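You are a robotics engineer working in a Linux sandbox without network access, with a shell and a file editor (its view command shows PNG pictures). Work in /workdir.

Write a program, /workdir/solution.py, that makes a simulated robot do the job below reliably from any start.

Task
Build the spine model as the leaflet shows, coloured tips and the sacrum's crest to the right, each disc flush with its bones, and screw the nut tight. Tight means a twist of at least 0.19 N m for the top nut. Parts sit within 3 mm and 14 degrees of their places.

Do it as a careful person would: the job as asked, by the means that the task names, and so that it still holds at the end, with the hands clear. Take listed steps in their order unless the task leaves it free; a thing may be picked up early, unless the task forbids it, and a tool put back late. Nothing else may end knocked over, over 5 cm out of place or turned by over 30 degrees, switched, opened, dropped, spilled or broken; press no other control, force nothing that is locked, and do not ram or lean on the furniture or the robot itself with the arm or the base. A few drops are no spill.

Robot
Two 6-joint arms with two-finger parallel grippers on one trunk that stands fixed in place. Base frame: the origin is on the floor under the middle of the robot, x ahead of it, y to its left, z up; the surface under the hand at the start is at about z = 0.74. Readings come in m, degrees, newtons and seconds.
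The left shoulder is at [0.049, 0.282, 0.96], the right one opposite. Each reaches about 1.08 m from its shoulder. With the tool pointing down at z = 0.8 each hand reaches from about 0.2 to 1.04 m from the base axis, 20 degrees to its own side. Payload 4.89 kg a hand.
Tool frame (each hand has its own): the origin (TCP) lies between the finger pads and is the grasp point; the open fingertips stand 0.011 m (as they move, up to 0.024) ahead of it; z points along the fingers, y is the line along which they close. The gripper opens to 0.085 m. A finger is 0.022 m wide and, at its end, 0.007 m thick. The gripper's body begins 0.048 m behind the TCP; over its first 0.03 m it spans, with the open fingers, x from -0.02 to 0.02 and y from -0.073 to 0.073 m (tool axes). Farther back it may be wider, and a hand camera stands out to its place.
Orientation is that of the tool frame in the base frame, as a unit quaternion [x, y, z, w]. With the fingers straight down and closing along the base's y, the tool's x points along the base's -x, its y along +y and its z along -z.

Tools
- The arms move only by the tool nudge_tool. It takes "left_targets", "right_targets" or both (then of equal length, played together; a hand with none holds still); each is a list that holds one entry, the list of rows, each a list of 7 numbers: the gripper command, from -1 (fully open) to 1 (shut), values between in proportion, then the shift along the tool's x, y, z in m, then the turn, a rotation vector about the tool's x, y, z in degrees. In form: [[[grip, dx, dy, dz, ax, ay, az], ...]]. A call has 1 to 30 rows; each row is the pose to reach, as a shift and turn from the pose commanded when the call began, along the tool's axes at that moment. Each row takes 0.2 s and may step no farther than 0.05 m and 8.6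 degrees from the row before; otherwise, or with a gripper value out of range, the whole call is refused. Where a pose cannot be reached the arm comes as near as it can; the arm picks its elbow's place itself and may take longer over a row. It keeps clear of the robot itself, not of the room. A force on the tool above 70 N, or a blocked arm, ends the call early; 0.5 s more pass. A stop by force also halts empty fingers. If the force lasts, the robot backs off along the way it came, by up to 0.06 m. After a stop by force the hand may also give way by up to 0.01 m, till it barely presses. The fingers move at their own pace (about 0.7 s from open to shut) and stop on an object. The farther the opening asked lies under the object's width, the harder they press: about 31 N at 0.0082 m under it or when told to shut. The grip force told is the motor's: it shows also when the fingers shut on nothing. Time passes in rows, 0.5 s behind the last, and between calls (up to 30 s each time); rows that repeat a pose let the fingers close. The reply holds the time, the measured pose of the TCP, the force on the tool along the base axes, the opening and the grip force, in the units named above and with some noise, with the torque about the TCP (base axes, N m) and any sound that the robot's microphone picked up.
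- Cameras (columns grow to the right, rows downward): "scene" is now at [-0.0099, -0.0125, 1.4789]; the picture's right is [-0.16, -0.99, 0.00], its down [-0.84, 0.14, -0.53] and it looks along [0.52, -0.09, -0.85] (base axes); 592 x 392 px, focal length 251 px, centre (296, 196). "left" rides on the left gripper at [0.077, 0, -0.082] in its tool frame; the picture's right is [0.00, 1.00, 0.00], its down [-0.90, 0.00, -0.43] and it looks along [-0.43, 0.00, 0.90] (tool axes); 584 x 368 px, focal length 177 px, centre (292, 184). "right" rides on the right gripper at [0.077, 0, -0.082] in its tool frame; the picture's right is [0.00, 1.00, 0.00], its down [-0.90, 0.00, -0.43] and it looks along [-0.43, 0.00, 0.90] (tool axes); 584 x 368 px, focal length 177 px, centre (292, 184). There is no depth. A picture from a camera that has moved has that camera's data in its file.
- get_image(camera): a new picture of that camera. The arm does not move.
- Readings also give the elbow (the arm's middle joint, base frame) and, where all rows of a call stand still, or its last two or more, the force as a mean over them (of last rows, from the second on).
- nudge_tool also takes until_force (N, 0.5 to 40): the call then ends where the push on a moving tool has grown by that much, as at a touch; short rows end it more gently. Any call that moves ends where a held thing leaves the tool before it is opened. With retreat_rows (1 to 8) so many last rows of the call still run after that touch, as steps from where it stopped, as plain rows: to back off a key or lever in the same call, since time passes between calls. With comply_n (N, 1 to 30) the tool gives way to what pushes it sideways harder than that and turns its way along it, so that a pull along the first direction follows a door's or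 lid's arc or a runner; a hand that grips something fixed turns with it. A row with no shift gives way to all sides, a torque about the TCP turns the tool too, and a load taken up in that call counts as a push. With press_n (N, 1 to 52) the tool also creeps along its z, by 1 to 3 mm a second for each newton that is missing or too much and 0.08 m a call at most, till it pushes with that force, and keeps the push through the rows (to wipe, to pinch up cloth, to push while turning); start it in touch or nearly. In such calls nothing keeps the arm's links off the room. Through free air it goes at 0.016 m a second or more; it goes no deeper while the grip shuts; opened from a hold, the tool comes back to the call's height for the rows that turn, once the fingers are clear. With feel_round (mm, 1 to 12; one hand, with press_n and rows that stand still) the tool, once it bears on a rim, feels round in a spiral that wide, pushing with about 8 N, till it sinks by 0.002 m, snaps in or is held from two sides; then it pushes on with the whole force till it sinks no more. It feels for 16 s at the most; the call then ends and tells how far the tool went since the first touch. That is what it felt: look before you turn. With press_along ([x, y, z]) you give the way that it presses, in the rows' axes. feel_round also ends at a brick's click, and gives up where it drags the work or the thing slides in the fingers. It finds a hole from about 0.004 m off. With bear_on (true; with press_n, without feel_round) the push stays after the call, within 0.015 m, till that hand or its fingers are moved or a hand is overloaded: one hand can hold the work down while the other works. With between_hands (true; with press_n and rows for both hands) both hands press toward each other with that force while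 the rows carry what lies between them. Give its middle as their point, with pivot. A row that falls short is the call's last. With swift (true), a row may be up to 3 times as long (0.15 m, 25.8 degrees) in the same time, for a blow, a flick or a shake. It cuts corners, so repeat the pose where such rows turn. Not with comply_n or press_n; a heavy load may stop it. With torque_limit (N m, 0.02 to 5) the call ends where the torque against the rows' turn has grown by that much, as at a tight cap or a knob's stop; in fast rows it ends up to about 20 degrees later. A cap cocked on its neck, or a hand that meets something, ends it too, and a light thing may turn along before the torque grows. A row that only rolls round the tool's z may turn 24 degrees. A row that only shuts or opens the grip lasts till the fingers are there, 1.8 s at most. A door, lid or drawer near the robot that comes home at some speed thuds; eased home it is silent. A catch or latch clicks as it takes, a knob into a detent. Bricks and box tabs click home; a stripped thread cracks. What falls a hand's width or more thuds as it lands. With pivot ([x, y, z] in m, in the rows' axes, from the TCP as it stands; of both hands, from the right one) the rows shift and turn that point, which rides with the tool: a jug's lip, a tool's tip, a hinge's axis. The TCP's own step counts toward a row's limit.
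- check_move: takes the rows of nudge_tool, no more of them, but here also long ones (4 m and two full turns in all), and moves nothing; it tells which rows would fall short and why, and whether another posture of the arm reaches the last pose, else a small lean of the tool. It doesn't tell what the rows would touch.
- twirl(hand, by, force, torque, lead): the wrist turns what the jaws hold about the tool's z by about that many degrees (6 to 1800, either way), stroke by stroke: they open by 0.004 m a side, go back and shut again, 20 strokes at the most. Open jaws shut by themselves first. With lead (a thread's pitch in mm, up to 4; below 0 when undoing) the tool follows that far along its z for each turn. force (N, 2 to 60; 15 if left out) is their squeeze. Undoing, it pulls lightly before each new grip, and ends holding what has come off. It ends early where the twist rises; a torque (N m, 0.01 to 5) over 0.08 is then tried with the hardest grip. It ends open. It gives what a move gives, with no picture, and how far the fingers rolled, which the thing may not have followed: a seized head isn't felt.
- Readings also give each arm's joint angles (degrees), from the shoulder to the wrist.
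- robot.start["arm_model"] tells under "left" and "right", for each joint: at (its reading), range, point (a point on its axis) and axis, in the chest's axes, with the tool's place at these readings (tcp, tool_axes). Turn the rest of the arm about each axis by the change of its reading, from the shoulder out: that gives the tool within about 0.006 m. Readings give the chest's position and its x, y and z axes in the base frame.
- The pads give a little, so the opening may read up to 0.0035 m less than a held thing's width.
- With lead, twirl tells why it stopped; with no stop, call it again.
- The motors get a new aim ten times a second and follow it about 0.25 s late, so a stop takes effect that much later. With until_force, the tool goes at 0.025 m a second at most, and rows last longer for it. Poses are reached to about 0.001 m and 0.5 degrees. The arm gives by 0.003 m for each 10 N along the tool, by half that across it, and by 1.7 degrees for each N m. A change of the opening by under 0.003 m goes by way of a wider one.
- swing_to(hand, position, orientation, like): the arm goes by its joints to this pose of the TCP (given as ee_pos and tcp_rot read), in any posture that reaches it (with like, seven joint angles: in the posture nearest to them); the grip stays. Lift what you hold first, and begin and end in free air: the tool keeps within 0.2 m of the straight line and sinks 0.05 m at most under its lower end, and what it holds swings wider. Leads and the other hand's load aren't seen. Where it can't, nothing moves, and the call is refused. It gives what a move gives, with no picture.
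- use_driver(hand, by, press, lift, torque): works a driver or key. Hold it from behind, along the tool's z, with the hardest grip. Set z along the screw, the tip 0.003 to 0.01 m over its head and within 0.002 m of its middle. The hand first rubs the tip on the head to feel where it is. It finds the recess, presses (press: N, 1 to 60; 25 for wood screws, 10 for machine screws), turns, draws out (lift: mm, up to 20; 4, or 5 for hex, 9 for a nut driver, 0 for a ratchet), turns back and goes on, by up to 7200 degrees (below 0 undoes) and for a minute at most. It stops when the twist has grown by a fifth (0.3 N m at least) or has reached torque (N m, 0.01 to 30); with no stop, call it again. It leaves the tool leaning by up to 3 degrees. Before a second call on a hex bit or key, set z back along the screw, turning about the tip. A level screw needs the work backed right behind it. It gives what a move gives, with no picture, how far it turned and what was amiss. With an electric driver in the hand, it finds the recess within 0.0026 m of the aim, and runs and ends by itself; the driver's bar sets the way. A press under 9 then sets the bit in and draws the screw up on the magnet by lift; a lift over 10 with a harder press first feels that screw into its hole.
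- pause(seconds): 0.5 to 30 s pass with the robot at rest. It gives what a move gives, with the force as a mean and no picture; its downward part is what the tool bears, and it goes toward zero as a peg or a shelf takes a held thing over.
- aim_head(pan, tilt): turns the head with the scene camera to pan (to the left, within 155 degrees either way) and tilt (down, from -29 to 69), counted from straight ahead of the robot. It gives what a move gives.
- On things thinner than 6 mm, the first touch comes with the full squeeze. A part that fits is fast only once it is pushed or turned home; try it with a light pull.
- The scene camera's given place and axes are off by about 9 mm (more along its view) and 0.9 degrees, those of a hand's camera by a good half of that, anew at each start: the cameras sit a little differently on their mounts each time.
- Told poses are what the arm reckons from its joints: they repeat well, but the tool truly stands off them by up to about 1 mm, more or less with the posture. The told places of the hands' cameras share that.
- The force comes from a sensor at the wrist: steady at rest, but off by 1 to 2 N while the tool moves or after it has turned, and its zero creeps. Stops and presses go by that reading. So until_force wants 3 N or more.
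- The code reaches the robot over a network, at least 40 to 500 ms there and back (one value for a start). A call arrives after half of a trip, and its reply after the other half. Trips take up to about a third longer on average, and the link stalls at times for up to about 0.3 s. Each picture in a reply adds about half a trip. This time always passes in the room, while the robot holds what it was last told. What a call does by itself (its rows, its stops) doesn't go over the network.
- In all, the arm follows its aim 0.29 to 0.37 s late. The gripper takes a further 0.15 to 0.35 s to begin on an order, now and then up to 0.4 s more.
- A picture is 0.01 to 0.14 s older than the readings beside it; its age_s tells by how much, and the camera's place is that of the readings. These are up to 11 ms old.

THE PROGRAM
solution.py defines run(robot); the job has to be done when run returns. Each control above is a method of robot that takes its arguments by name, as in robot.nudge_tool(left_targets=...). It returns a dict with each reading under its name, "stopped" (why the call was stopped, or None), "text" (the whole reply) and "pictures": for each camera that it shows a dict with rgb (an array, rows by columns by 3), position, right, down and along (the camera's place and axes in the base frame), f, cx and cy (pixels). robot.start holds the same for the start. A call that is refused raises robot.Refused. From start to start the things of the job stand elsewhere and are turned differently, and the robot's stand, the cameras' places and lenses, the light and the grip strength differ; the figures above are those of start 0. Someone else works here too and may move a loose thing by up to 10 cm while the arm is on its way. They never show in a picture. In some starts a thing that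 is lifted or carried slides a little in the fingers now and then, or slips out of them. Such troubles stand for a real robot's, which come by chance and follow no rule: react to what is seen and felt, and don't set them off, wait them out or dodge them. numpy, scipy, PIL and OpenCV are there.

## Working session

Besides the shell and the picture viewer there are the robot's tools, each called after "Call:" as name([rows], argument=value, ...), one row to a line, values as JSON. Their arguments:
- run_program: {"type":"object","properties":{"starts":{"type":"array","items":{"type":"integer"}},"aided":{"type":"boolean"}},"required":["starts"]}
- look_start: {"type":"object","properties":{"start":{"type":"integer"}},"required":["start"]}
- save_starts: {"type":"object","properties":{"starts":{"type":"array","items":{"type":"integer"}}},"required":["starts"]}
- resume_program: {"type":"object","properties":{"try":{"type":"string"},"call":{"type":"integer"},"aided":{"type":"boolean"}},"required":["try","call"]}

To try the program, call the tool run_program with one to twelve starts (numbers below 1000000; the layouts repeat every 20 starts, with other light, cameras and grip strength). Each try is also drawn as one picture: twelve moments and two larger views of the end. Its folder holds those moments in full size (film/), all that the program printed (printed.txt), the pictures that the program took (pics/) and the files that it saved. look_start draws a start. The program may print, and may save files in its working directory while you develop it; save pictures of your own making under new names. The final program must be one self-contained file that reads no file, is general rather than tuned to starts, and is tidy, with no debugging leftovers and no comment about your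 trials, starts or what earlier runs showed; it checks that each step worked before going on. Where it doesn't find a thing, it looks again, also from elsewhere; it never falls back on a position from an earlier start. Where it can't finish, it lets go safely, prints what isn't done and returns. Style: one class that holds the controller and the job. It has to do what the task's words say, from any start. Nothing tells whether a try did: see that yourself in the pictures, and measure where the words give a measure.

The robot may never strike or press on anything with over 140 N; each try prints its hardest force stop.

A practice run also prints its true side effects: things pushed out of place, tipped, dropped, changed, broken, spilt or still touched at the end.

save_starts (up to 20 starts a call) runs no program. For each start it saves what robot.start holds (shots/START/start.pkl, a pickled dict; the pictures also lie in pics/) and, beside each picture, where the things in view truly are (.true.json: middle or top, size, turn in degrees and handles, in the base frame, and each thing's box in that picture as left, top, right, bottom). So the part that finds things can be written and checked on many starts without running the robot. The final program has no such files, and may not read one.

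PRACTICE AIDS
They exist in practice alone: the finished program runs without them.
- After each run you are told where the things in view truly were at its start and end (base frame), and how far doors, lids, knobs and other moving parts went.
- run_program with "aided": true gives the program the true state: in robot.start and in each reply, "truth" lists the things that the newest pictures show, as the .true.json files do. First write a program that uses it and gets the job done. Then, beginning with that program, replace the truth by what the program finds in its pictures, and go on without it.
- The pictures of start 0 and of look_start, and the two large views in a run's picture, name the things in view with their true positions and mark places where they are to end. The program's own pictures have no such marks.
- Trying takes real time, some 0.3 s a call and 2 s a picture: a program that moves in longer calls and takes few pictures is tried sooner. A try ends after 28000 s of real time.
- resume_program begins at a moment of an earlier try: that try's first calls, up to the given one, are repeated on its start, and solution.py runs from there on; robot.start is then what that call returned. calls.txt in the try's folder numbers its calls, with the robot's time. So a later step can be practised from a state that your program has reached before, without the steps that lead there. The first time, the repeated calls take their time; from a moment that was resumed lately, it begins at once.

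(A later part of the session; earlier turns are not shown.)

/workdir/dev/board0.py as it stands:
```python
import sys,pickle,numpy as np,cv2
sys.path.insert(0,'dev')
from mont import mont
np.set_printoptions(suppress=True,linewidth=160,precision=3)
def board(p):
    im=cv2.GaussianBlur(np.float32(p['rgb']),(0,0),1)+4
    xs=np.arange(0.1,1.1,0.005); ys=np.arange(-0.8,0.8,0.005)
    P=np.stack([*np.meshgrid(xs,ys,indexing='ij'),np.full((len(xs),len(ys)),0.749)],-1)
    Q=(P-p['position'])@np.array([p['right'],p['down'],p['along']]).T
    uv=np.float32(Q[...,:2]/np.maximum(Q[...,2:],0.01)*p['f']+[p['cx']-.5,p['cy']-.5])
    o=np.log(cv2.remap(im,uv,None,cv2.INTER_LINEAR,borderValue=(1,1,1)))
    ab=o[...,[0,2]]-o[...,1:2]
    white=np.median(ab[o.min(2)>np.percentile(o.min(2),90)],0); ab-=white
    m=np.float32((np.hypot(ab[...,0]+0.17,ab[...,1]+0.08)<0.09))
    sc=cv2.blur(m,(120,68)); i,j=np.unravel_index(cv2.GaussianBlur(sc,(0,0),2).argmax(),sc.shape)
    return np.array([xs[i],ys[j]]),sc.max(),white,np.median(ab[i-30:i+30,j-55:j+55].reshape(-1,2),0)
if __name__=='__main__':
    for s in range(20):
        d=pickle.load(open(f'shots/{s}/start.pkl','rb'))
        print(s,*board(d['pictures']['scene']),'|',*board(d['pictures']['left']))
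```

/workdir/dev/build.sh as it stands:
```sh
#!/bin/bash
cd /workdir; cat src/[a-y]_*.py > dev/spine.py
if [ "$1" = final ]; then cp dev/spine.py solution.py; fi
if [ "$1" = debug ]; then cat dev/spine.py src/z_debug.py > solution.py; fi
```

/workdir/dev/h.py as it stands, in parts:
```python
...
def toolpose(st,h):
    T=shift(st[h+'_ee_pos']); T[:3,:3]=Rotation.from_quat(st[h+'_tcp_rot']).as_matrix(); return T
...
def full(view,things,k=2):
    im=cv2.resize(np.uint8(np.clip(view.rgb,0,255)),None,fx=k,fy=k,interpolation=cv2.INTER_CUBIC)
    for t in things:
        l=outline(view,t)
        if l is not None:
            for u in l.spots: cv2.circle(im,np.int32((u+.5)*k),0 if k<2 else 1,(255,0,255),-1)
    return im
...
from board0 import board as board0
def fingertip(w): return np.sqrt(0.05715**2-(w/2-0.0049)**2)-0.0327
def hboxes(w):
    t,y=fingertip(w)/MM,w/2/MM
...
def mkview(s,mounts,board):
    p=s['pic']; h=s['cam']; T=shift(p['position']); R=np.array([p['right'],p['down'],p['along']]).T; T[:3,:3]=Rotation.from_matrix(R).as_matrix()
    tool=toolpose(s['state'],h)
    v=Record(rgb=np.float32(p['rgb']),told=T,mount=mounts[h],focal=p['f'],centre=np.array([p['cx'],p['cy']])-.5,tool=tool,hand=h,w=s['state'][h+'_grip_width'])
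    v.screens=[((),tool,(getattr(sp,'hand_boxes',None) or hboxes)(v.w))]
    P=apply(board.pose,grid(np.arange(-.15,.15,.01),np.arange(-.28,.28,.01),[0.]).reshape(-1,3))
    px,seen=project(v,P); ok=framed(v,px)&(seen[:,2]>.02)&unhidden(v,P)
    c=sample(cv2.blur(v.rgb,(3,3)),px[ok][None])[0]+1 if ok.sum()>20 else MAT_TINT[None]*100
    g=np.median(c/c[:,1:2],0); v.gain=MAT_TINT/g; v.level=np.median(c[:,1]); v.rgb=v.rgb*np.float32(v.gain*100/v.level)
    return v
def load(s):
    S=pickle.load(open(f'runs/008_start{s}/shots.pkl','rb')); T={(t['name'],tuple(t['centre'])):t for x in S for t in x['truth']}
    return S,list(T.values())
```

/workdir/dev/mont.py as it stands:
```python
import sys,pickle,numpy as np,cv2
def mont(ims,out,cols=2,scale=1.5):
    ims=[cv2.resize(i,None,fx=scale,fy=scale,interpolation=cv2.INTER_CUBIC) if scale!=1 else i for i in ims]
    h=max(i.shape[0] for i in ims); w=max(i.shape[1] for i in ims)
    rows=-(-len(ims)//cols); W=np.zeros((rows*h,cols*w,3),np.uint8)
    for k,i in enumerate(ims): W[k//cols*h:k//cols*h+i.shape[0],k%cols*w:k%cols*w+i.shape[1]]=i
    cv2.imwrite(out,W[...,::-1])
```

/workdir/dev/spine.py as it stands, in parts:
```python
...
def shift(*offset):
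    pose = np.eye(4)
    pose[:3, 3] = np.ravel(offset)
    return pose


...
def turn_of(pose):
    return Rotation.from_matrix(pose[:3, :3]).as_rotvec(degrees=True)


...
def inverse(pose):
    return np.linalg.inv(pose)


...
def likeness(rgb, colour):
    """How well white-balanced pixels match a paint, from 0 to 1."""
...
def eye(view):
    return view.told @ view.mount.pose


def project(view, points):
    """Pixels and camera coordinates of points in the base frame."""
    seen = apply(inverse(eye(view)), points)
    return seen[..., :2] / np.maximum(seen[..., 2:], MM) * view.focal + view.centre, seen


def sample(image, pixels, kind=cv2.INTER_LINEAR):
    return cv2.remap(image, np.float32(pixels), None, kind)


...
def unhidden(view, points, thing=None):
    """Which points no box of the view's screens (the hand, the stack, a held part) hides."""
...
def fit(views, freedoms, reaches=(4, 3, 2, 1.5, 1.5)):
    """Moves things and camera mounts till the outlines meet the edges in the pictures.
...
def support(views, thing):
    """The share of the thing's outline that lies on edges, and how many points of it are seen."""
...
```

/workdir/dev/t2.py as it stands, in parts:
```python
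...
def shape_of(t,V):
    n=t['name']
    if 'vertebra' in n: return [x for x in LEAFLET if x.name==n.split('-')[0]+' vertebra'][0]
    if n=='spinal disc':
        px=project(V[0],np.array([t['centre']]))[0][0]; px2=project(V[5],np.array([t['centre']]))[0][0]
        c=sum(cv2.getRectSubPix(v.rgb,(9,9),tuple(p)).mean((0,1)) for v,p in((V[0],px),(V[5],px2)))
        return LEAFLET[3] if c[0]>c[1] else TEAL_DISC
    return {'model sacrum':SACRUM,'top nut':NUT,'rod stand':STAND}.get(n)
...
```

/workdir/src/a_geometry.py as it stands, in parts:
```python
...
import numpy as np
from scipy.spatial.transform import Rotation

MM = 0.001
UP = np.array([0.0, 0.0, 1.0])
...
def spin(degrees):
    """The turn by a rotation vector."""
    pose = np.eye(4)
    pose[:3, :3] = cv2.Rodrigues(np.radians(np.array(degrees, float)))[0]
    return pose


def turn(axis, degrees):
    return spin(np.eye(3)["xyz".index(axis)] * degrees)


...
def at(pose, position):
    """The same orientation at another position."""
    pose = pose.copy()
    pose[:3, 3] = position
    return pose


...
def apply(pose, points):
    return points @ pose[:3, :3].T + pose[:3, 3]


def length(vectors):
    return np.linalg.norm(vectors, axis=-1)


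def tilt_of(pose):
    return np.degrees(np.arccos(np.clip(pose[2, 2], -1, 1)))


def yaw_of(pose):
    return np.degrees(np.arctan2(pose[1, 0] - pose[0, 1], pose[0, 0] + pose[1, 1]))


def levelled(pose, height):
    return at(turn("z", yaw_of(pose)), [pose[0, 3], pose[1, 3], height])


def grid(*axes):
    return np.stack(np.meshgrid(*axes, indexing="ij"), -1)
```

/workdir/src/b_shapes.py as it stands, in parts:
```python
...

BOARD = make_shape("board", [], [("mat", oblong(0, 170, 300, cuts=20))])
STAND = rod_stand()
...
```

```bash
cd /workdir && sed -i 's/oblong(0, 170, 300, cuts=20)/oblong(-1.6, 170, 300, cuts=20)/' src/b_shapes.py && dev/build.sh && grep -a "fall" runs/008_start9/printed.txt | cut -c1-1500; python - <<'E'
import sys; sys.path.insert(0,'dev')
from h import *
for s in range(0,20):
    d=pickle.load(open(f'shots/{s}/start.pkl','rb'))
    if s==0: print(list(d))
    print(s,d['chest position'],d['left_ee_pos'],d['right_ee_pos'],d['left_tcp_rot']==d['right_tcp_rot']==[0,1,0,0],d['head pan, tilt'])
S,T=load(9); d=pickle.load(open(f'shots/9/start.pkl','rb'))
def cam(p):
    T=shift(p['position']); T[:3,:3]=Rotation.from_matrix(np.array([p['right'],p['down'],p['along']]).T).as_matrix(); return T
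for x in S[:10]:
    h=x['cam']; C=inverse(toolpose(d,h))@cam(d['pictures'][h]); e=inverse(toolpose(x['state'],h))@cam(x['pic'])@inverse(C); print(e[:3,3]*1000,turn_of(e))
print(C.round(4))
E
grep -a -i "stopped\|twirl" runs/007_start0/printed.txt | cut -c1-300 | head -20; grep twirl -B1 runs/007_start0/calls.txt; (python dev/t3.py | head -1)
```

```text
{'stopped': None, 'text': "left hand would fall short: row 3, 4 (row 3: the arm would meet the robot's body; short by 0.119 m and 0.0 degrees; no clear posture reaches the last pose from here)", 'left hand would fall short': "row 3, 4 (row 3: the arm would meet the robot's body; short by 0.119 m and 0.0 degrees; no clear posture reaches the last pose from here)", 'truth': [{'name': 'model sacrum', 'centre': [0.612, 0.014, 0.779], 'size': [0.051, 0.1, 0.06], 'yaw': 100.0, 'tilt': 0, 'foot_top_z': [0.749, 0.809]}, {'name': 'spinal disc', 'centre': [0.349, -0.048, 0.754], 'size': [0.033, 0.046, 0.01], 'yaw': 48.0, 'tilt': 0, 'foot_top_z': [0.749, 0.759]}, {'name': 'red-tipped vertebra', 'centre': [0.362, -0.38, 0.764], 'size': [0.081, 0.095, 0.031], 'yaw': 102.0, 'tilt': 0, 'foot_top_z': [0.749, 0.78]}, {'name': 'spinal disc', 'centre': [0.484, -0.265, 0.754], 'size': [0.033, 0.046, 0.01], 'yaw': 151.0, 'tilt': 0, 'foot_top_z': [0.749, 0.759]}, {'name': 'orange-tipped vertebra', 'centre': [0.497, 0.177, 0.764], 'size': [0.08, 0.089, 0.031], 'yaw': 25.0, 'tilt': 0, 'foot_top_z': [0.749, 0.78]}, {'name': 'spinal disc', 'centre': [0.415, -0.26, 0.754], 'size': [0.033, 0.046, 0.01], 'yaw': -80.0, 'tilt': 0, 'foot_top_z': [0.749, 0.759]}, {'name': 'yellow-tipped vertebra', 'centre': [0.6, -0.358, 0.764], 'size': [0.08, 0.097, 0.031], 'yaw': -90.0, 'tilt': 0, 'foot_top_z': [0.749, 0.78]}, {'name': 'spinal disc', 'centre': [0.465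, 0.0, 0.754], 'size': [0.033, 0.046, 0.01], 'yaw': -60.0
['stopped', 'text', 't', 'left_ee_pos', 'left_tcp_rot', 'left_ft_force', 'left_moment', 'left_grip_width', 'left_finger_force', 'left_joint angles', 'left_elbow', 'right_ee_pos', 'right_tcp_rot', 'right_ft_force', 'right_moment', 'right_grip_width', 'right_finger_force', 'right_joint angles', 'right_elbow', 'chest position', 'chest axes', 'head pan, tilt', 'pictures', 'arm_model']
0 [-0.0001, -0.0001, 0.9601] [0.6142, 0.2397, 1.0692] [0.6431, -0.4397, 1.0762] True [-9.4, 57.9]
1 [-0.0001, -0.0001, 0.9599] [0.5174, 0.2136, 1.0726] [0.5159, -0.2195, 1.0689] False [-1.2, 49.2]
2 [0.0002, -0.0, 0.9601] [0.6155, 0.3514, 1.0682] [0.5686, -0.2736, 1.0094] False [9.2, 56.4]
3 [-0.0, -0.0001, 0.9598] [0.5542, 0.2602, 1.0345] [0.6148, -0.3033, 1.0053] False [1.3, 57.8]
4 [-0.0, 0.0, 0.96] [0.5228, 0.2023, 1.0839] [0.5302, -0.1832, 1.0308] True [-3.2, 53.7]
5 [-0.0001, -0.0003, 0.9602] [0.6535, 0.2077, 1.0093] [0.6376, -0.3712, 1.0175] False [-9.0, 57.2]
6 [0.0001, 0.0, 0.96] [0.6257, 0.187, 1.0093] [0.5972, -0.3319, 1.0342] False [-7.2, 52.1]
7 [-0.0001, 0.0002, 0.9599] [0.5309, 0.179, 1.0338] [0.6329, -0.2434, 1.0242] True [0.8, 55.1]
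8 [0.0001, 0.0, 0.96] [0.5536, 0.3096, 1.0162] [0.6683, -0.2421, 1.0475] False [5.1, 57.4]
9 [-0.0, 0.0001, 0.9599] [0.5484, 0.1179, 1.0941] [0.5705, -0.3277, 1.0817] False [-4.7, 56.6]
10 [0.0, -0.0, 0.96] [0.546, 0.1263, 1.0728] [0.5789, -0.4865, 1.0537] False [-16.0, 60.3]
11 [0.0001, -0.0001, 0.96] [0.6949, 0.3634, 1.0036] [0.5873, -0.2306, 1.0621] True [3.0, 57.4]
12 [0.0, -0.0001, 0.9599] [0.5462, 0.126, 1.1062] [0.6239, -0.4082, 1.0963] False [-16.7, 54.5]
13 [-0.0, -0.0, 0.96] [0.5377, 0.1588, 1.0415] [0.5855, -0.4406, 0.9994] False [-5.9, 56.7]
14 [0.0001, 0.0001, 0.9601] [0.5218, 0.2034, 1.0631] [0.5187, -0.2989, 1.0689] False [-9.8, 53.8]
15 [0.0, -0.0, 0.9603] [0.6263, 0.2996, 0.9975] [0.5883, -0.2162, 1.0493] True [5.4, 51.8]
16 [-0.0001, -0.0, 0.96] [0.7185, 0.3032, 1.007] [0.5371, -0.3073, 1.0117] False [-1.5, 52.6]
17 [0.0002, 0.0001, 0.9598] [0.6445, 0.3755, 1.0146] [0.5353, -0.1667, 1.0979] False [6.1, 55.3]
18 [0.0001, 0.0001, 0.9599] [0.5496, 0.1092, 1.0423] [0.5234, -0.2944, 1.0902] False [-6.5, 51.5]
19 [-0.0001, -0.0001, 0.9599] [0.5848, 0.2945, 1.0925] [0.4986, -0.2559, 1.0987] True [-0.5, 53.3]
[-0.185 -0.479  0.097] [0.041 0.031 0.054]
[-0.007 -0.219  0.631] [-0.014 -0.012 -0.036]
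[ 0.024 -0.283  0.324] [0.045 0.058 0.02 ]
[-0.696  0.464  0.024] [-0.112 -0.046 -0.053]
[0.56  0.352 0.183] [0.106 0.043 0.024]
[-0.208 -0.214  0.104] [ 0.031 -0.079  0.079]
[-0.266  0.16   0.107] [ 0.002 -0.105  0.111]
[-0.211 -0.194 -0.01 ] [-0.042  0.107  0.04 ]
[ 0.387  0.677 -0.201] [-0.044  0.027  0.102]
[-1.104  0.395 -0.366] [-0.021 -0.155  0.036]
[[ 0.002 -0.903 -0.43   0.077]
 [ 1.     0.002 -0.    -0.001]
 [ 0.001 -0.43   0.903 -0.081]
 [ 0.     0.     0.     1.   ]]
stopped stopped in row 4 (right hand): the force on the tool passed its limit at 70 N (the readings are from after the stop) (hand on the other arm); the commanded pose is now the measured one
stopped stopped in row 8 (right hand): the force on the tool changed by as much as was asked; the commanded pose now lies on the row's line, as far along as the tool got
    ['t: 348.9', 'stops so far: 1, the hardest at 70 N', 'fingers rolled: 769.0', 'strokes: 7', 'stopped: the twist at the wrist rose to the torque asked for'] ['stops so far', 'fingers rolled', 'strokes', 'truth', 'pictures'] the twist at the wrist rose to the torque asked for
    ['t: 362.7', 'stops so far: 1, the hardest at 70 N', 'fingers rolled: 0.0', 'strokes: 2', 'stopped: the twist at the wrist rose to the torque asked for'] ['stops so far', 'fingers rolled', 'strokes', 'truth', 'pictures'] the twist at the wrist rose to the torque asked for
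76 174.8 s get_image
77 206.0 s twirl
78 206.4 s get_image
79 274.7 s twirl
80 275.2 s get_image
81 348.9 s twirl
82 349.4 s get_image
83 362.7 s twirl
med 0.911 med 0.523 med 0.405 med 0.353 med 0.346 med 0.313 med 0.307 med 0.282 {'e': 20.7, 'eb': 21.5, 'cz0': 5.3, 'cx1': 20.1, 'cz1': 7.3, 'cx2': 32.2, 'cz2': 29.0, 'cx3': 32.6, 'cz3': 47.3, 'cx4': 26.4, 'cz4': 52.6, 'cz5': 51.4, 'h': 3.5, 'z53': 53.0, 'z47': 45.1, 'a0': 13.4, 'b0': 16.1, 'x0': 1.9, 'a14': 13.1, 'b14': 23.9, 'x14': 2.8, 'a28': 13.5, 'b28': 30.6, 'x28': 3.3, 'a40': 15.9, 'b40': 42.8, 'x40': 3.3, 'a47': 18.8, 'b47': 47.5, 'x47': 4.5, 'a53': 19.9, 'b53': 50.3, 'x53': 2.7, 'a60': 17.2, 'b60': 42.4, 'x60': 0.6}
```

```bash
cd /workdir && python - <<'E'
s=open('src/a_geometry.py').read()
s=s.replace("from scipy.spatial.transform","from scipy.spatial import ConvexHull, cKDTree\nfrom scipy.spatial.transform")
s=s.replace('''def grid(*axes):
    return np.stack(np.meshgrid(*axes, indexing="ij"), -1)
''','''def grid(*axes):
    return np.stack(np.meshgrid(*axes, indexing="ij"), -1).astype(float)


def points_of(*axes):
    return grid(*axes).reshape(-1, len(axes))


def box_round(points):
    return np.array([points.min(0), points.max(0)])


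def box_gap(boxes, points):
    """The least distance from any point to any box, below zero inside."""
    beyond = np.maximum(boxes[:, :1] - points, points - boxes[:, 1:])
    return (length(beyond.clip(0)) + beyond.max(-1).clip(None, 0)).min(initial=1.0)
''')
open('src/a_geometry.py','w').write(s)
E
cat > src/b_shapes.py <<'E'
# ------------------------------------------------------------------------------ arms and hands

SIDES = {"left": 1, "right": -1}
SHOULDER = np.array([0.06, 0.42, 0.96])
UPPER_ARM, FOREARM, WRIST_OFFSET, WRIST_LINK, HAND_LENGTH = 0.425, 0.392, 0.134, 0.1, 0.242
JOINT_RANGES = np.array([[-165, -90, 14, -60, 20, -171], [165, 107, 158, 268, 160, 171]])
DOWN = np.diag([-1.0, 1.0, -1.0, 1.0])
WIDE_OPEN = 0.085
LENS = np.array([0.077, 0.0, -0.082])
CAMERA = shift(0.080, 0, -0.100) @ turn("y", -25.5)
CAMERA_BOX = np.array([[[-13, -13, -13], [13, 13, 13]]]) * MM


def leaning(heading, lean):
    """Fingers down, then swung towards the heading by the lean, which brings the camera on top."""
    return turn("z", heading + 180) @ turn("y", lean) @ DOWN


def fingertip(width):
    """How far the fingertips stand ahead of the tool's origin at an opening."""
    return np.sqrt(0.05715 ** 2 - (width / 2 - 0.0049) ** 2) - 0.0327


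@lru_cache(None)
def hand_boxes(width):
    tip, y = fingertip(width) / MM, width / 2 / MM
    finger = np.array([[[-11, y, tip - 38], [11, y + 7, tip]],
                       [[-8, y, tip - 38], [8, y + 13, tip - 8]],
                       [[-20, y, -74], [20, y + 16, tip - 38]],
                       [[-14, y, -100], [14, y + 31, tip - 45]]])
    body = [[[-20, -38, -74], [20, 38, -48]], [[-30, -38, -100], [30, 38, -74]],
            [[-38, -38, -200], [38, 38, -100]], [[-57, -40, -122], [-30, 40, -84]],
            [[37, -13, -125], [66, 13, -103]]]
    return np.sort(np.r_[finger, finger * [1, -1, 1], body], axis=1) * MM


@lru_cache(None)
def hand_corners(width):
    return np.concatenate([points_of(*np.linspace(*box, 3).T) for box in hand_boxes(width)])


def mirrored(hand, pose):
    flip = np.diag([1.0, SIDES[hand], 1.0, 1.0])
    return flip @ pose @ flip


def joints_for(hand, tool):
    """Joint angles of the elbow-up posture, or None where the pose is out of range."""
    tool = mirrored(hand, tool)
    x, y, z = tool[:3, 3] - HAND_LENGTH * tool[:3, 2] - SHOULDER
    radius = np.hypot(x, y)
    if radius < 1.4 * WRIST_OFFSET:
        return None
    pan = -np.arctan2(y, x) - np.arcsin(WRIST_OFFSET / radius)
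    rest = turn("z", np.degrees(pan)) @ tool @ DOWN
    pitch = np.arctan2(rest[0, 2], rest[2, 2])
    x = np.sqrt(radius ** 2 - WRIST_OFFSET ** 2) - WRIST_LINK * np.cos(pitch)
    z += WRIST_LINK * np.sin(pitch)
    bend = (x * x + z * z - UPPER_ARM ** 2 - FOREARM ** 2) / (2 * UPPER_ARM * FOREARM)
    elbow = np.arccos(np.clip(bend, -1, 1))
    lift = np.arctan2(x, z) - np.arctan2(FOREARM * np.sin(elbow), UPPER_ARM + FOREARM * bend)
    joints = np.degrees([pan, lift, elbow, lift + elbow - pitch, np.arccos(rest[1, 2].clip(-1, 1)),
                         np.arctan2(rest[1, 0], rest[1, 1])])
    return joints if ((JOINT_RANGES[0] < joints) & (joints < JOINT_RANGES[1])).all() else None


def posture(hand, joints):
    """The tool's pose and the axes of the links, as pairs of end points."""
    pan, lift, elbow, pitch, swivel, roll = joints
    plane = at(turn("z", -pan), SHOULDER)
    across = plane[:3, 1]
    upper, fore, link = ((plane @ turn("y", angle))[:3, 2]
                         for angle in (lift, lift + elbow, lift + elbow - pitch + 90))
    bend = SHOULDER + UPPER_ARM * upper
    first = bend + FOREARM * fore
    second = first - WRIST_OFFSET * across
    third = second + WRIST_LINK * link
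    tool = plane @ turn("y", lift + elbow - pitch) @ turn("x", swivel - 90) @ turn("z", roll) @ DOWN
    along = tool[:3, 2]
    links = np.array([[SHOULDER - 0.138 * across, bend - 0.138 * across], [bend, first],
                      [first + 0.025 * across, second], [second - 0.025 * link, third],
                      [third - 0.025 * along, third + 0.08 * along]])
    return mirrored(hand, at(tool, third + HAND_LENGTH * along)), links * [1, SIDES[hand], 1]


def link_gap(links, points):
    spans = links[:, 1:] - links[:, :1]
    arms = points - links[:, :1]
    share = ((arms * spans).sum(-1) / (spans ** 2).sum(-1)).clip(0, 1)
    return length(arms - share[..., None] * spans).min(initial=1.0) - 0.055


# ------------------------------------------------------------------------------------ shapes
# A part's origin is the middle of its hole's lower end; its x axis points to the tip or crest.

def ball(centre, radii, count=40):
    index = np.arange(count) + 0.5
    z = 1 - 2 * index / count
    across = np.sqrt(1 - z * z)
    return centre + np.c_[across * np.cos(2.4 * index), across * np.sin(2.4 * index), z] * radii


def bar(start, end, radius):
    return np.r_[ball(start, radius), ball(end, radius)]


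def oval(z, a, b, x=0.0, front=2.0, back=None, count=40):
    angle = np.arange(count) * 2 * np.pi / count
    cos, sin = np.cos(angle), np.sin(angle)
    power = 2 / np.where(cos > 0, back or front, front)
    return np.c_[x + a * np.sign(cos) * abs(cos) ** power, b * np.sign(sin) * abs(sin) ** power,
                 np.full(count, z)]


def oblong(z, a, b, x=0.0, y=0.0, cuts=1):
    corners = np.array([[a, -b], [a, b], [-a, b], [-a, -b], [a, -b]], float) + [x, y]
    sides = [np.linspace(p, q, cuts, endpoint=False) for p, q in zip(corners, corners[1:])]
    return np.c_[np.concatenate(sides), np.full(4 * cuts, z)]


def loft(rings):
    return [np.r_[lower, upper] for lower, upper in zip(rings, rings[1:])]


def blade(profile, half):
    return np.array([[x, y, z] for x, z in profile for y in (-half, half)], float)


def make_shape(name, layers, marks, **facts):
    """Each layer holds (colour, convex piece) that share an outline; marks are (colour, loop)."""
    vertices = []

    def enter(colour, points):
        first = sum(map(len, vertices))
        vertices.append(points * MM)
        return Record(colour=colour, index=np.arange(first, first + len(points)))

    layers = [[enter(*piece) for piece in layer] for layer in layers]
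    marks = [enter(*mark) for mark in marks]
    return Record(name=name, layers=layers, marks=marks, vertices=np.concatenate(vertices), **facts)


def make_part(name, pieces, height, hole, grips, yaws=(0,), rests=()):
    """Adds the skin's points, and probes by colour; the last piece is the one to look out for.

    Yaws are the right turns on the rod, rests the ways it may lie other than upright."""
    low, high = box_round(np.concatenate([piece for _, piece in pieces]))
    lattice = points_of(*(np.arange(a + 0.1, b, 1.5) for a, b in zip(low, high)))
    faces = [ConvexHull(piece).equations for _, piece in pieces]
    depths = np.array([-(lattice @ face[:, :3].T + face[:, 3]).max(1) for face in faces])
    depth, paint = depths.max(0), np.array([colour for colour, _ in pieces])[depths.argmax(0)]
    skin = lattice[(depth > -0.3) & (depth < 1.2)]
    skin = skin[np.unique(skin // 4, axis=0, return_index=True)[1]] * MM
    chance = np.random.default_rng(0)
    probes = {colour: chance.permutation(lattice[(paint == colour) & (abs(depth - 2) < 1)])[:60] * MM
              for colour, _ in pieces}
    marks = [("hole", hole + [0, 0, height]), ("hole", hole[::-1])]
    return make_shape(name, [pieces], marks, height=height * MM, skin=skin, probes=probes,
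                      cue=pieces[-1][0], boxes=np.array([[low, high]]) * MM, grips=grips, yaws=yaws,
                      rests=rests)


def grip(centre, width, heading, lean, depth, off=0.0, cost=0.0):
    """A way to hold a part: its centre lies `depth` behind the fingertips and `off` the pads' middle."""
    tool = shift(np.array(centre) * MM) @ leaning(heading, lean)
    tool = tool @ shift(off * MM, 0, depth * MM - fingertip(width * MM))
    return Record(tool=tool, width=width * MM, centre=np.array(centre) * MM, lean=lean, cost=cost)


SQUARE_HOLE = oblong(0, 4.16, 4.16)


def vertebra(colour, a, b, x, span):
    body = loft([oval(z, a * f, b * f, x, 2.2, 2.62)
                 for z, f in [(0, 1), (2.6, 1.05), (13, 0.93), (23.4, 1.05), (26, 1)]])
    side = [bar([-3, 13.8, 15.6], [10.4, 13.8, 15.6], 5), bar([10.4, 13.8, 15.6], [20, 0, 13], 5.1),
            bar([6, 15, 16.3], [9.9, span, 17.2], 3.7), ball([9.9, span, 17.2], 4.6),
            ball([13.9, 15, 21.6], [5.4, 4, 9.4]), ball([18.2, 8.9, 7.4], [4.7, 3.5, 6.1])]
    arch = side + [piece * [1, -1, 1] for piece in side]
    arch.append(blade([(19, 7.1), (32.9, 5), (32.9, 18.6), (19, 19.4)], 2.7))
    tip = blade([(32.9, 3.4), (44, 3.4), (47, 6.1), (47, 15), (43, 17.8), (32.9, 19.4)], 3.5)
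    behind = [x + a, 0, 0]
    pieces = [("bone", piece) for piece in body + [piece + behind for piece in arch]]
    grips = [grip([x, 0, 16], 2.03 * b, 0, lean, 9) for lean in (48, 25, 0, -20)]
    grips += [grip([x, 0, z], 2.03 * b, 180, lean, 8, cost=0.5)
              for lean, z in [(51, 21), (25, 18), (0, 16), (-25, 16)]]
    return make_part(colour + " vertebra", pieces + [(colour, tip + behind)], 26, SQUARE_HOLE, grips)


def disc(colour):
    rings = [oval(z, 16.55 - inset, 23.15 - inset, 0, 2.25)
             for z, inset in [(0, 0.95), (1.5, 0), (8.5, 0), (10, 0.95)]]
    grips = [grip([0, 0, 5], width, heading, lean, depth, off, cost)
             for heading, width, cost in [(90, 33, 0), (-90, 33, 0), (0, 46, 2), (180, 46, 2)]
             for lean, depth, off in [(48, 2.7, 8), (25, 2.1, 6), (0, 4, 0), (-25, 2.1, -6)]]
    return make_part(colour + " disc", [(colour, np.concatenate(rings))], 10, SQUARE_HOLE, grips,
                     yaws=(0, 180))


def sacrum():
    sections = [(0, 13.4, 16.1, 1.9), (14, 13.1, 23.8, 2.7), (28, 13.7, 31.2, 3.4),
                (40, 16, 42.7, 3.3), (45, 18.7, 47.4, 4.4), (53.2, 19.8, 50.2, 2.6),
                (60, 17.3, 42, 0.6)]
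    body = loft([oval(*section, 2.08, 2.16) for section in sections])
    crest = blade([(8, 5.4), (20.1, 7.2), (32.2, 29.2), (32.5, 47.5), (26.4, 52.7), (14, 51.6)], 3.5)
    grips = [grip([7.5, 0, 40 if lean > 40 else 45], 50, heading, lean, 12)
             for heading, lean in product((90, -90), (48, 25, 0, -25))]
    return make_part("sacrum", [("bone", piece) for piece in body + [crest]], 60, SQUARE_HOLE, grips)


def top_nut():
    collar = np.r_[oval(0, 8, 8), oval(4, 8, 8)]
    wheel = np.concatenate([oval(z, r, r) for z, r in [(4, 12), (5, 12.7), (14, 12.7), (15, 12)]])
    grips = [grip([0, 0, 10], 25.6, heading, lean, 5 - abs(lean) / 10)
             for heading, lean in product(range(0, 360, 45), (0, 25, -25))]
    return make_part("top nut", [("brass", collar), ("brass", wheel)], 15, oval(0, 3.2, 3.2), grips,
                     yaws=range(0, 360, 90))


def rod_stand():
    """Its origin lies under the rod, with the x axis to the right as seen from the label."""
    plate = np.concatenate([oblong(z, 74.8 - inset, 55 - inset, 12)
                            for z, inset in [(0, 2), (2.3, 0), (15.7, 0), (18, 2)]])
    rod = loft([oblong(z, 3.95, 3.95) for z in np.linspace(18, 252, 6)])
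    rod.append(np.concatenate([oval(z, r, r) for z, r in [(252, 2.8), (269, 2.8), (270, 1.8)]]))
    skin = [oblong(z, 4, 4) for z in np.linspace(18, 270, 64)] + [oblong(17, 75, 55, 12, cuts=30)]
    skin.append(points_of(np.arange(-53, 80, 10), np.arange(-45, 50, 10), [18]))
    probes = {"white": oblong(18, 69, 49, 12, 2, cuts=12) * MM, "mat": oblong(0, 90, 70, 12, cuts=12) * MM}
    return make_shape("stand", [[("white", plate)], [("any", piece) for piece in rod]],
                      [("any", oblong(18.3, 37.6, 8.9, 12, -40))], skin=np.concatenate(skin) * MM,
                      probes=probes, cue="white", rests=(),
                      boxes=np.array([box_round(plate), box_round(np.concatenate(rod))]) * MM)


TABLE_HEIGHT, BOARD_THICKNESS, BOARD_HALF = 0.74, 0.009, np.array([0.17, 0.3])
PLATE_TOP, SQUARE_TOP, ROD_TOP = 0.018, 0.252, 0.27
BOARD = make_shape("board", [], [("mat", oblong(-1.6, *BOARD_HALF / MM, cuts=20))])
STAND = rod_stand()
SACRUM, TEAL_DISC, NUT = sacrum(), disc("teal"), top_nut()
LEAFLET = [SACRUM,
           TEAL_DISC, vertebra("red", 16.85, 25.1, -1.7, 42.4),
           disc("red"), vertebra("orange", 16.4, 23.95, -4.7, 39.6),
           TEAL_DISC, vertebra("yellow", 16.0, 22.85, -5.6, 43.8),
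           TEAL_DISC, vertebra("green", 15.3, 21.9, -3.7, 37.9),
           TEAL_DISC, vertebra("blue", 14.8, 20.4, 0.3, 33.6),
           NUT]


E
cat > src/d_search.py <<'E'
def thing_at(shape, pose):
    return Record(shape=shape, pose=pose, held=False)


def read_at(view, image, points):
    """An image's values where points show in the view, and which of them the hand leaves in sight."""
    pixels, seen = project(view, points)
    shown = sample(view.sight, pixels) * (seen[..., 2] > 0.02)
    return sample(image, pixels) * shown, shown


def painted(views, colour, points):
    """How well points match a paint, on average over the views that show them."""
    total, count = 0.0, 0.3
    for view in views:
        if colour not in view.maps:
            view.maps[colour] = likeness(cv2.GaussianBlur(view.rgb, (0, 0), 0.7), colour)
        values, shown = read_at(view, view.maps[colour], points)
        total, count = total + values, count + shown
    return np.float32(total / count)


def paint_match(views, shape, poses):
    """How well the shape's colours show at each of many poses."""
    scores = [painted(views, colour, probes @ poses[:, :3, :3].swapaxes(1, 2) + poses[:, None, :3, 3])
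              for colour, probes in shape.probes.items()]
    return np.prod([score.mean(1) for score in scores], axis=0) ** (1 / len(scores))


def find_board(views):
    """The pose at which the green mat fills most of the board's oblong, and that share."""
    step, best = 0.005, (0.0, None)
    plan = grid(np.arange(0, 1.2, step), np.arange(-0.9, 0.9, step), [TABLE_HEIGHT + BOARD_THICKNESS])
    for yaw in range(-24, 25, 3):
        points = apply(turn("z", yaw), plan[:, :, 0])
        cover = cv2.blur(painted(views, "mat", points), np.int32(2 * BOARD_HALF[::-1] / step))
        cover = cv2.GaussianBlur(cover, (0, 0), 2)
        peak = np.unravel_index(cover.argmax(), cover.shape)
        if cover[peak] > best[0]:
            best = cover[peak], at(turn("z", yaw), points[peak])
    return best


def find_leaflet(views, board):
    """The plane behind the board (z up its face) on which the views' print agrees best."""
    patch = grid([0], np.arange(-0.11, 0.11, 0.004), np.arange(0.01, 0.2, 0.004))[0]
    greys = [np.log(view.rgb.mean(2) + 5) for view in views]
    prints = [np.tanh(8 * (cv2.GaussianBlur(grey, (0, 0), 1.2) - cv2.GaussianBlur(grey, (0, 0), 3)))
              for grey in greys]

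    def agreement(pose):
        seen = [read_at(view, image, apply(pose, patch))[0] for view, image in zip(views, prints)]
        return (sum(seen) ** 2 - sum(image ** 2 for image in seen)).sum()

    return max((board.pose @ shift(x, 0, -BOARD_THICKNESS) @ turn("z", yaw) @ turn("y", 25)
                for x, yaw in product(np.arange(0.17, 0.31, 0.004), range(-15, 16, 3))), key=agreement)


def spot(views, shape, board, rests):
    """Rough poses of the shape: one for each likely blob of its telling colour."""
    step, chance = 0.003, np.random.default_rng(0)
    cue = shape.probes[shape.cue]
    middle, size = cue.mean(0), cue.std(0)[:2].mean() / step
    plan = apply(board.pose, grid(np.arange(-0.3, 0.33, step), np.arange(-0.55, 0.45, step), [0])[:, :, 0])
    for rest in rests:
        points = plan + UP * (apply(rest, middle)[2] - apply(rest, shape.vertices)[:, 2].min())
        cover = painted(views, shape.cue, points)
        blobs = cv2.GaussianBlur(cover, (0, 0), size) - cv2.GaussianBlur(cover, (0, 0), 2.5 * size)
        peaks = (blobs == cv2.dilate(blobs, np.ones((9, 9)))) & (blobs > 0.06)
        for place in points[peaks][np.argsort(-blobs[peaks])[:8]]:
            poses = np.array([at(turn("z", yaw) @ rest, place) for yaw in range(0, 360, 10)])
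            for scale in (1, 1, 0.7, 0.5, 0.3, 0):
                scores = paint_match(views, shape, poses @ shift(-middle))
                best = poses[scores.argmax()]
                if scores.max() < 0.25:
                    break
                noise = chance.normal(size=(120, 6)) * scale * [4, 4, 2, 4, 4, 8]
                noise[0] = 0
                poses = np.array([at(spin(n[3:]) @ best, best[:3, 3] + n[:3] * MM) for n in noise])
            if scores.max() > 0.4:
                yield best @ shift(-middle)


FREE, FLAT = (5, 5, 5, 10, 10, 10), (8, 8, 0.1, 0.05, 0.05, 10)


def measure(views, shape, rough, board):
    """Fits the shape from a rough pose, both lying flat and tilted, and keeps the better fit."""
    flat = levelled(rough, board.pose[2, 3])
    middle = shift(shape.probes[shape.cue].mean(0))
    tries = [(flat, FLAT)] if tilt_of(rough) < 40 else []
    if shape in (SACRUM, STAND):
        tries.append((flat @ middle @ turn("z", 180) @ inverse(middle), FLAT))
    fits = []

    def attempt(pose, spread):
        thing = thing_at(shape, pose)
        fit(views, [(thing, spread)], (5, 4, 3, 3, 2, 1.5))
        thing.score = support(views, thing)[0] + (0.03 if spread is FLAT else 0)
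        fits.append(thing)

    for pose, spread in tries:
        attempt(pose, spread)
    if shape is not STAND:
        for pose in [rough] + [thing.pose for thing in fits]:
            attempt(pose, FREE)
    return max(fits, key=lambda thing: thing.score)


E
dev/build.sh; python - <<'E'
s=open('/workdir/dev/h.py').read()
s=s.replace("def fingertip(w): return np.sqrt(0.05715**2-(w/2-0.0049)**2)-0.0327\n","")
s=s.replace("    return v\ndef load","""    v.maps={}; G=points_of(np.arange(2,368,4),np.arange(2,584,4))[:,::-1]
    v.sight=cv2.resize(np.float32(unhidden(v,apply(eye(v),np.c_[(G-v.centre)/v.focal,np.ones(len(G))]))).reshape(92,146),(584,368))
    return v
def load""")
open('/workdir/dev/h.py','w').write(s)
E
cat > dev/t5.py <<'E'
from t2 import *
ims=[]
for s in map(int,sys.argv[1:]):
    S,T=load(s); t0=time.time()
    board=Record(shape=BOARD,held=None,pose=shift(*board0(pickle.load(open(f'shots/{s}/start.pkl','rb'))['pictures']['scene'])[0],0.749))
    mounts={h:Record(pose=np.eye(4)) for h in('left','right')}; M=[(m,[5,5,5,.5,.5,.5]) for m in mounts.values()]
    V=[mkview(x,mounts,board) for x in S[:10]]
    sc,board.pose=find_board(V)
    fit(V,[(board,[10,10,2,.01,.01,3])]+M,(8,6,4,3,2,1.5))
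    L=find_leaflet(V,board); lt=[t for t in T if t['name']=='spine leaflet'][0]
    e=inverse(shift(lt['centre'])@turn('z',lt['yaw']+90))@L@turn('y',-25)
    print(s,'board %.2f %.2f'%(sc,support(V,board)[0]),'leaf %.0f %.0f'%(e[0,3]*1000,yaw_of(e)),'%.1fs'%(time.time()-t0))
    for sh in [STAND]+list({x.name:x for x in LEAFLET}.values()):
        t0=time.time(); out=[]
        for r in spot(V,sh,board,[np.eye(4)]):
            t=measure(V,sh,r,board); c=apply(t.pose,sh.boxes[0].mean(0))
            tr=min(T,key=lambda x:length(np.array(x['centre'][:2])-c[:2]))
            ok=shape_of(tr,V) is sh and length(np.array(tr['centre'][:2])-c[:2])<.004
            out.append('%s%.2f/%.2f'%('' if ok else 'X',t.score,paint_match(V,sh,t.pose[None])[0])+(' t%.0f/%d'%(tilt_of(t.pose),tr['tilt']) if ok and (tr['tilt'] or tilt_of(t.pose)>1) else ''))
        print(sh.name[:3],*out,'(%.0fs)'%(time.time()-t0),end=' | ')
    print()
E
export OMP_NUM_THREADS=1; python dev/t5.py 1 3 4 5 8 9 > /tmp/a.txt 2>&1 & python dev/t5.py 10 11 13 14 17 18 > /tmp/b.txt 2>&1; wait; cat /tmp/a.txt /tmp/b.txt
```

```text
1 board 0.64 0.75 leaf -94 -2 1.5s
sta 0.84/0.81 X0.38/0.43 X0.17/0.38 (1s) | sac 0.70/0.86 X0.28/0.68 X0.21/0.50 X0.22/0.61 X0.19/0.48 X0.25/0.50 X0.27/0.65 X0.25/0.36 (5s) | tea 0.84/0.91 0.83/0.91 0.76/0.84 0.53/0.77 t16/15 (1s) | red 0.81/0.86 X0.20/0.43 (1s) | red 0.89/0.92 X0.46/0.87 (0s) | ora 0.83/0.79 (1s) | yel 0.83/0.72 X0.14/0.33 (1s) | gre 0.74/0.71 (1s) | blu 0.79/0.85 (1s) | top 0.80/0.90 X0.32/0.65 X0.28/0.67 (1s) | 
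3 board 0.65 0.74 leaf -90 -1 1.5s
sta 0.59/0.84 X0.17/0.44 X0.25/0.38 X0.25/0.44 (2s) | sac 0.70/0.83 t1/0 X0.21/0.45 X0.22/0.53 X0.23/0.52 X0.19/0.43 X0.23/0.44 X0.24/0.51 X0.26/0.46 (4s) | tea 0.82/0.88 0.80/0.88 0.81/0.88 0.81/0.82 t19/19 (1s) | red 0.78/0.86 X0.24/0.42 X0.17/0.49 (1s) | red 0.88/0.91 X0.49/0.86 (0s) | ora 0.77/0.85 (1s) | yel 0.85/0.73 (1s) | gre 0.75/0.79 (1s) | blu 0.82/0.69 (1s) | top 0.78/0.88 X0.32/0.72 X0.32/0.59 (1s) | 
4 board 0.67 0.73 leaf -94 -2 1.6s
sta 0.82/0.81 X0.17/0.47 X0.19/0.39 X0.19/0.40 X0.23/0.42 (2s) | sac 0.64/0.90 t5/0 X0.20/0.59 X0.20/0.66 X0.18/0.63 X0.32/0.74 X0.17/0.40 X0.28/0.53 X0.19/0.61 (4s) | tea 0.84/0.92 0.79/0.86 0.77/0.84 0.83/0.91 t28/29 (1s) | red 0.81/0.76 X0.18/0.47 X0.14/0.38 (1s) | red 0.90/0.93 X0.41/0.80 (0s) | ora 0.80/0.79 X0.21/0.70 (1s) | yel 0.80/0.92 (1s) | gre 0.82/0.75 (1s) | blu 0.79/0.75 (1s) | top 0.81/0.90 X0.32/0.69 X0.33/0.69 X0.36/0.37 (1s) | 
5 board 0.62 0.71 leaf -97 -2 1.5s
sta 0.84/0.81 X0.25/0.50 X0.12/0.38 X0.18/0.46 X0.19/0.41 (2s) | sac 0.75/0.91 X0.20/0.69 X0.18/0.67 X0.19/0.68 X0.21/0.59 X0.20/0.43 X0.16/0.44 (4s) | tea 0.75/0.93 t19/20 0.77/0.91 0.75/0.91 0.55/0.61 (1s) | red 0.76/0.86 X0.19/0.40 X0.13/0.44 X0.15/0.38 (2s) | red 0.82/0.83 X0.44/0.71 (0s) | ora 0.76/0.88 (1s) | yel 0.80/0.91 (1s) | gre 0.71/0.80 (1s) | blu 0.78/0.78 (1s) | top 0.84/0.89 X0.26/0.71 X0.25/0.62 X0.31/0.31 (1s) | 
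8 board 0.63 0.75 leaf -96 0 1.5s
sta 0.84/0.81 X0.25/0.39 X0.24/0.43 (1s) | sac X0.25/0.68 X0.19/0.46 0.69/0.68 t1/0 X0.23/0.48 X0.22/0.60 X0.29/0.42 X0.22/0.57 (4s) | tea 0.85/0.92 0.82/0.91 0.81/0.89 0.75/0.70 (1s) | red 0.80/0.77 X0.20/0.46 (1s) | red 0.86/0.85 X0.48/0.86 (0s) | ora 0.70/0.76 t8/9 (1s) | yel 0.77/0.85 (1s) | gre 0.75/0.66 (1s) | blu 0.83/0.88 (1s) | top 0.79/0.87 X0.38/0.47 X0.28/0.60 (1s) | 
9 board 0.66 0.76 leaf -94 -0 1.5s
sta 0.90/0.83 X0.18/0.34 X0.18/0.42 X0.25/0.46 X0.22/0.41 (2s) | sac 0.78/0.91 X0.20/0.51 X0.19/0.46 X0.18/0.38 X0.24/0.51 X0.22/0.48 X0.18/0.44 X0.28/0.35 (5s) | tea 0.84/0.92 0.84/0.93 0.83/0.87 0.81/0.85 t17/17 (1s) | red 0.83/0.85 X0.21/0.48 X0.23/0.51 (2s) | red 0.86/0.79 X0.38/0.67 (0s) | ora 0.83/0.80 (1s) | yel 0.83/0.69 (1s) | gre 0.79/0.81 t18/19 (1s) | blu 0.84/0.67 (1s) | top 0.84/0.92 X0.35/0.68 X0.26/0.71 (1s) | 
10 board 0.62 0.81 leaf -93 -1 1.5s
sta 0.88/0.81 X0.13/0.48 X0.22/0.42 (1s) | sac 0.75/0.90 X0.20/0.57 X0.20/0.55 X0.25/0.56 X0.21/0.51 X0.19/0.52 X0.20/0.39 (5s) | tea 0.79/0.94 0.80/0.92 0.82/0.88 t24/26 0.82/0.87 (1s) | red 0.77/0.89 X0.17/0.42 X0.19/0.74 X0.20/0.79 X0.19/0.79 (3s) | red 0.87/0.90 X0.43/0.74 (0s) | ora 0.86/0.90 (1s) | yel 0.81/0.70 (1s) | gre 0.82/0.70 (1s) | blu 0.80/0.70 (1s) | top 0.85/0.89 X0.25/0.72 (1s) | 
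11 board 0.63 0.77 leaf -93 -3 1.6s
sta 0.85/0.80 X0.17/0.47 X0.26/0.38 X0.23/0.41 X0.27/0.49 (2s) | sac 0.83/0.87 X0.22/0.69 X0.21/0.55 X0.20/0.51 X0.17/0.47 X0.19/0.64 X0.19/0.48 (4s) | tea 0.82/0.95 0.81/0.93 0.81/0.93 0.76/0.89 (1s) | red 0.77/0.72 X0.15/0.22 (1s) | red 0.81/0.79 X0.48/0.61 (0s) | ora 0.79/0.87 X0.29/0.72 (1s) | yel 0.75/0.80 (1s) | gre 0.77/0.85 t19/20 (1s) | blu 0.76/0.83 (1s) | top 0.77/0.89 X0.27/0.63 X0.30/0.72 (1s) | 
13 board 0.62 0.75 leaf -97 0 1.5s
sta 0.84/0.82 X0.14/0.46 X0.23/0.47 (1s) | sac 0.64/0.78 X0.20/0.53 X0.21/0.65 X0.21/0.47 X0.21/0.53 X0.20/0.27 X0.19/0.50 (4s) | tea 0.79/0.93 0.80/0.90 0.77/0.84 0.70/0.77 (1s) | red 0.81/0.71 X0.20/0.54 X0.11/0.29 (1s) | red 0.87/0.90 X0.43/0.75 (0s) | ora 0.70/0.83 (1s) | yel 0.80/0.67 (1s) | gre 0.66/0.57 (1s) | blu 0.75/0.67 (1s) | top 0.76/0.85 X0.33/0.71 X0.30/0.58 (1s) | 
14 board 0.65 0.74 leaf -94 0 1.5s
sta 0.75/0.83 X0.24/0.44 X0.19/0.43 X0.30/0.48 (2s) | sac 0.78/0.90 X0.24/0.62 X0.17/0.56 X0.21/0.48 X0.22/0.62 X0.23/0.45 X0.19/0.50 (4s) | tea 0.83/0.92 0.78/0.90 0.84/0.90 t31/33 0.82/0.80 t25/26 (1s) | red 0.75/0.85 X0.19/0.43 (1s) | red 0.84/0.93 X0.44/0.81 (0s) | ora 0.77/0.88 (1s) | yel 0.81/0.92 (1s) | gre 0.79/0.88 (1s) | blu 0.83/0.84 (1s) | top 0.83/0.92 X0.39/0.42 X0.34/0.68 X0.34/0.71 (1s) | 
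17 board 0.66 0.68 leaf -94 2 1.6s
sta 0.88/0.84 X0.19/0.36 X0.16/0.40 X0.21/0.45 X0.19/0.42 (2s) | sac 0.73/0.93 X0.19/0.53 X0.17/0.55 X0.18/0.71 X0.23/0.47 X0.19/0.64 X0.28/0.49 (4s) | tea 0.78/0.92 0.76/0.87 0.78/0.83 0.75/0.78 (1s) | red 0.77/0.82 X0.15/0.42 (1s) | red 0.88/0.93 X0.38/0.65 (0s) | ora 0.68/0.87 t8/9 X0.22/0.86 (1s) | yel 0.80/0.92 (1s) | gre 0.71/0.62 (1s) | blu 0.82/0.81 (1s) | top 0.79/0.87 X0.32/0.37 X0.20/0.60 (1s) | 
18 board 0.66 0.69 leaf -96 2 1.6s
sta 0.85/0.83 X0.30/0.41 X0.26/0.52 X0.24/0.49 (2s) | sac 0.75/0.90 X0.23/0.52 X0.20/0.63 X0.24/0.51 X0.24/0.66 X0.23/0.51 X0.29/0.50 (5s) | tea 0.79/0.92 0.81/0.93 0.78/0.92 0.79/0.88 (1s) | red 0.81/0.88 X0.19/0.50 (1s) | red 0.80/0.88 X0.45/0.85 (0s) | ora 0.81/0.83 X0.32/0.42 (1s) | yel 0.78/0.65 t0/1 (1s) | gre 0.84/0.73 (1s) | blu 0.84/0.73 (1s) | top 0.84/0.92 X0.29/0.76 X0.26/0.68 (1s) | 
```

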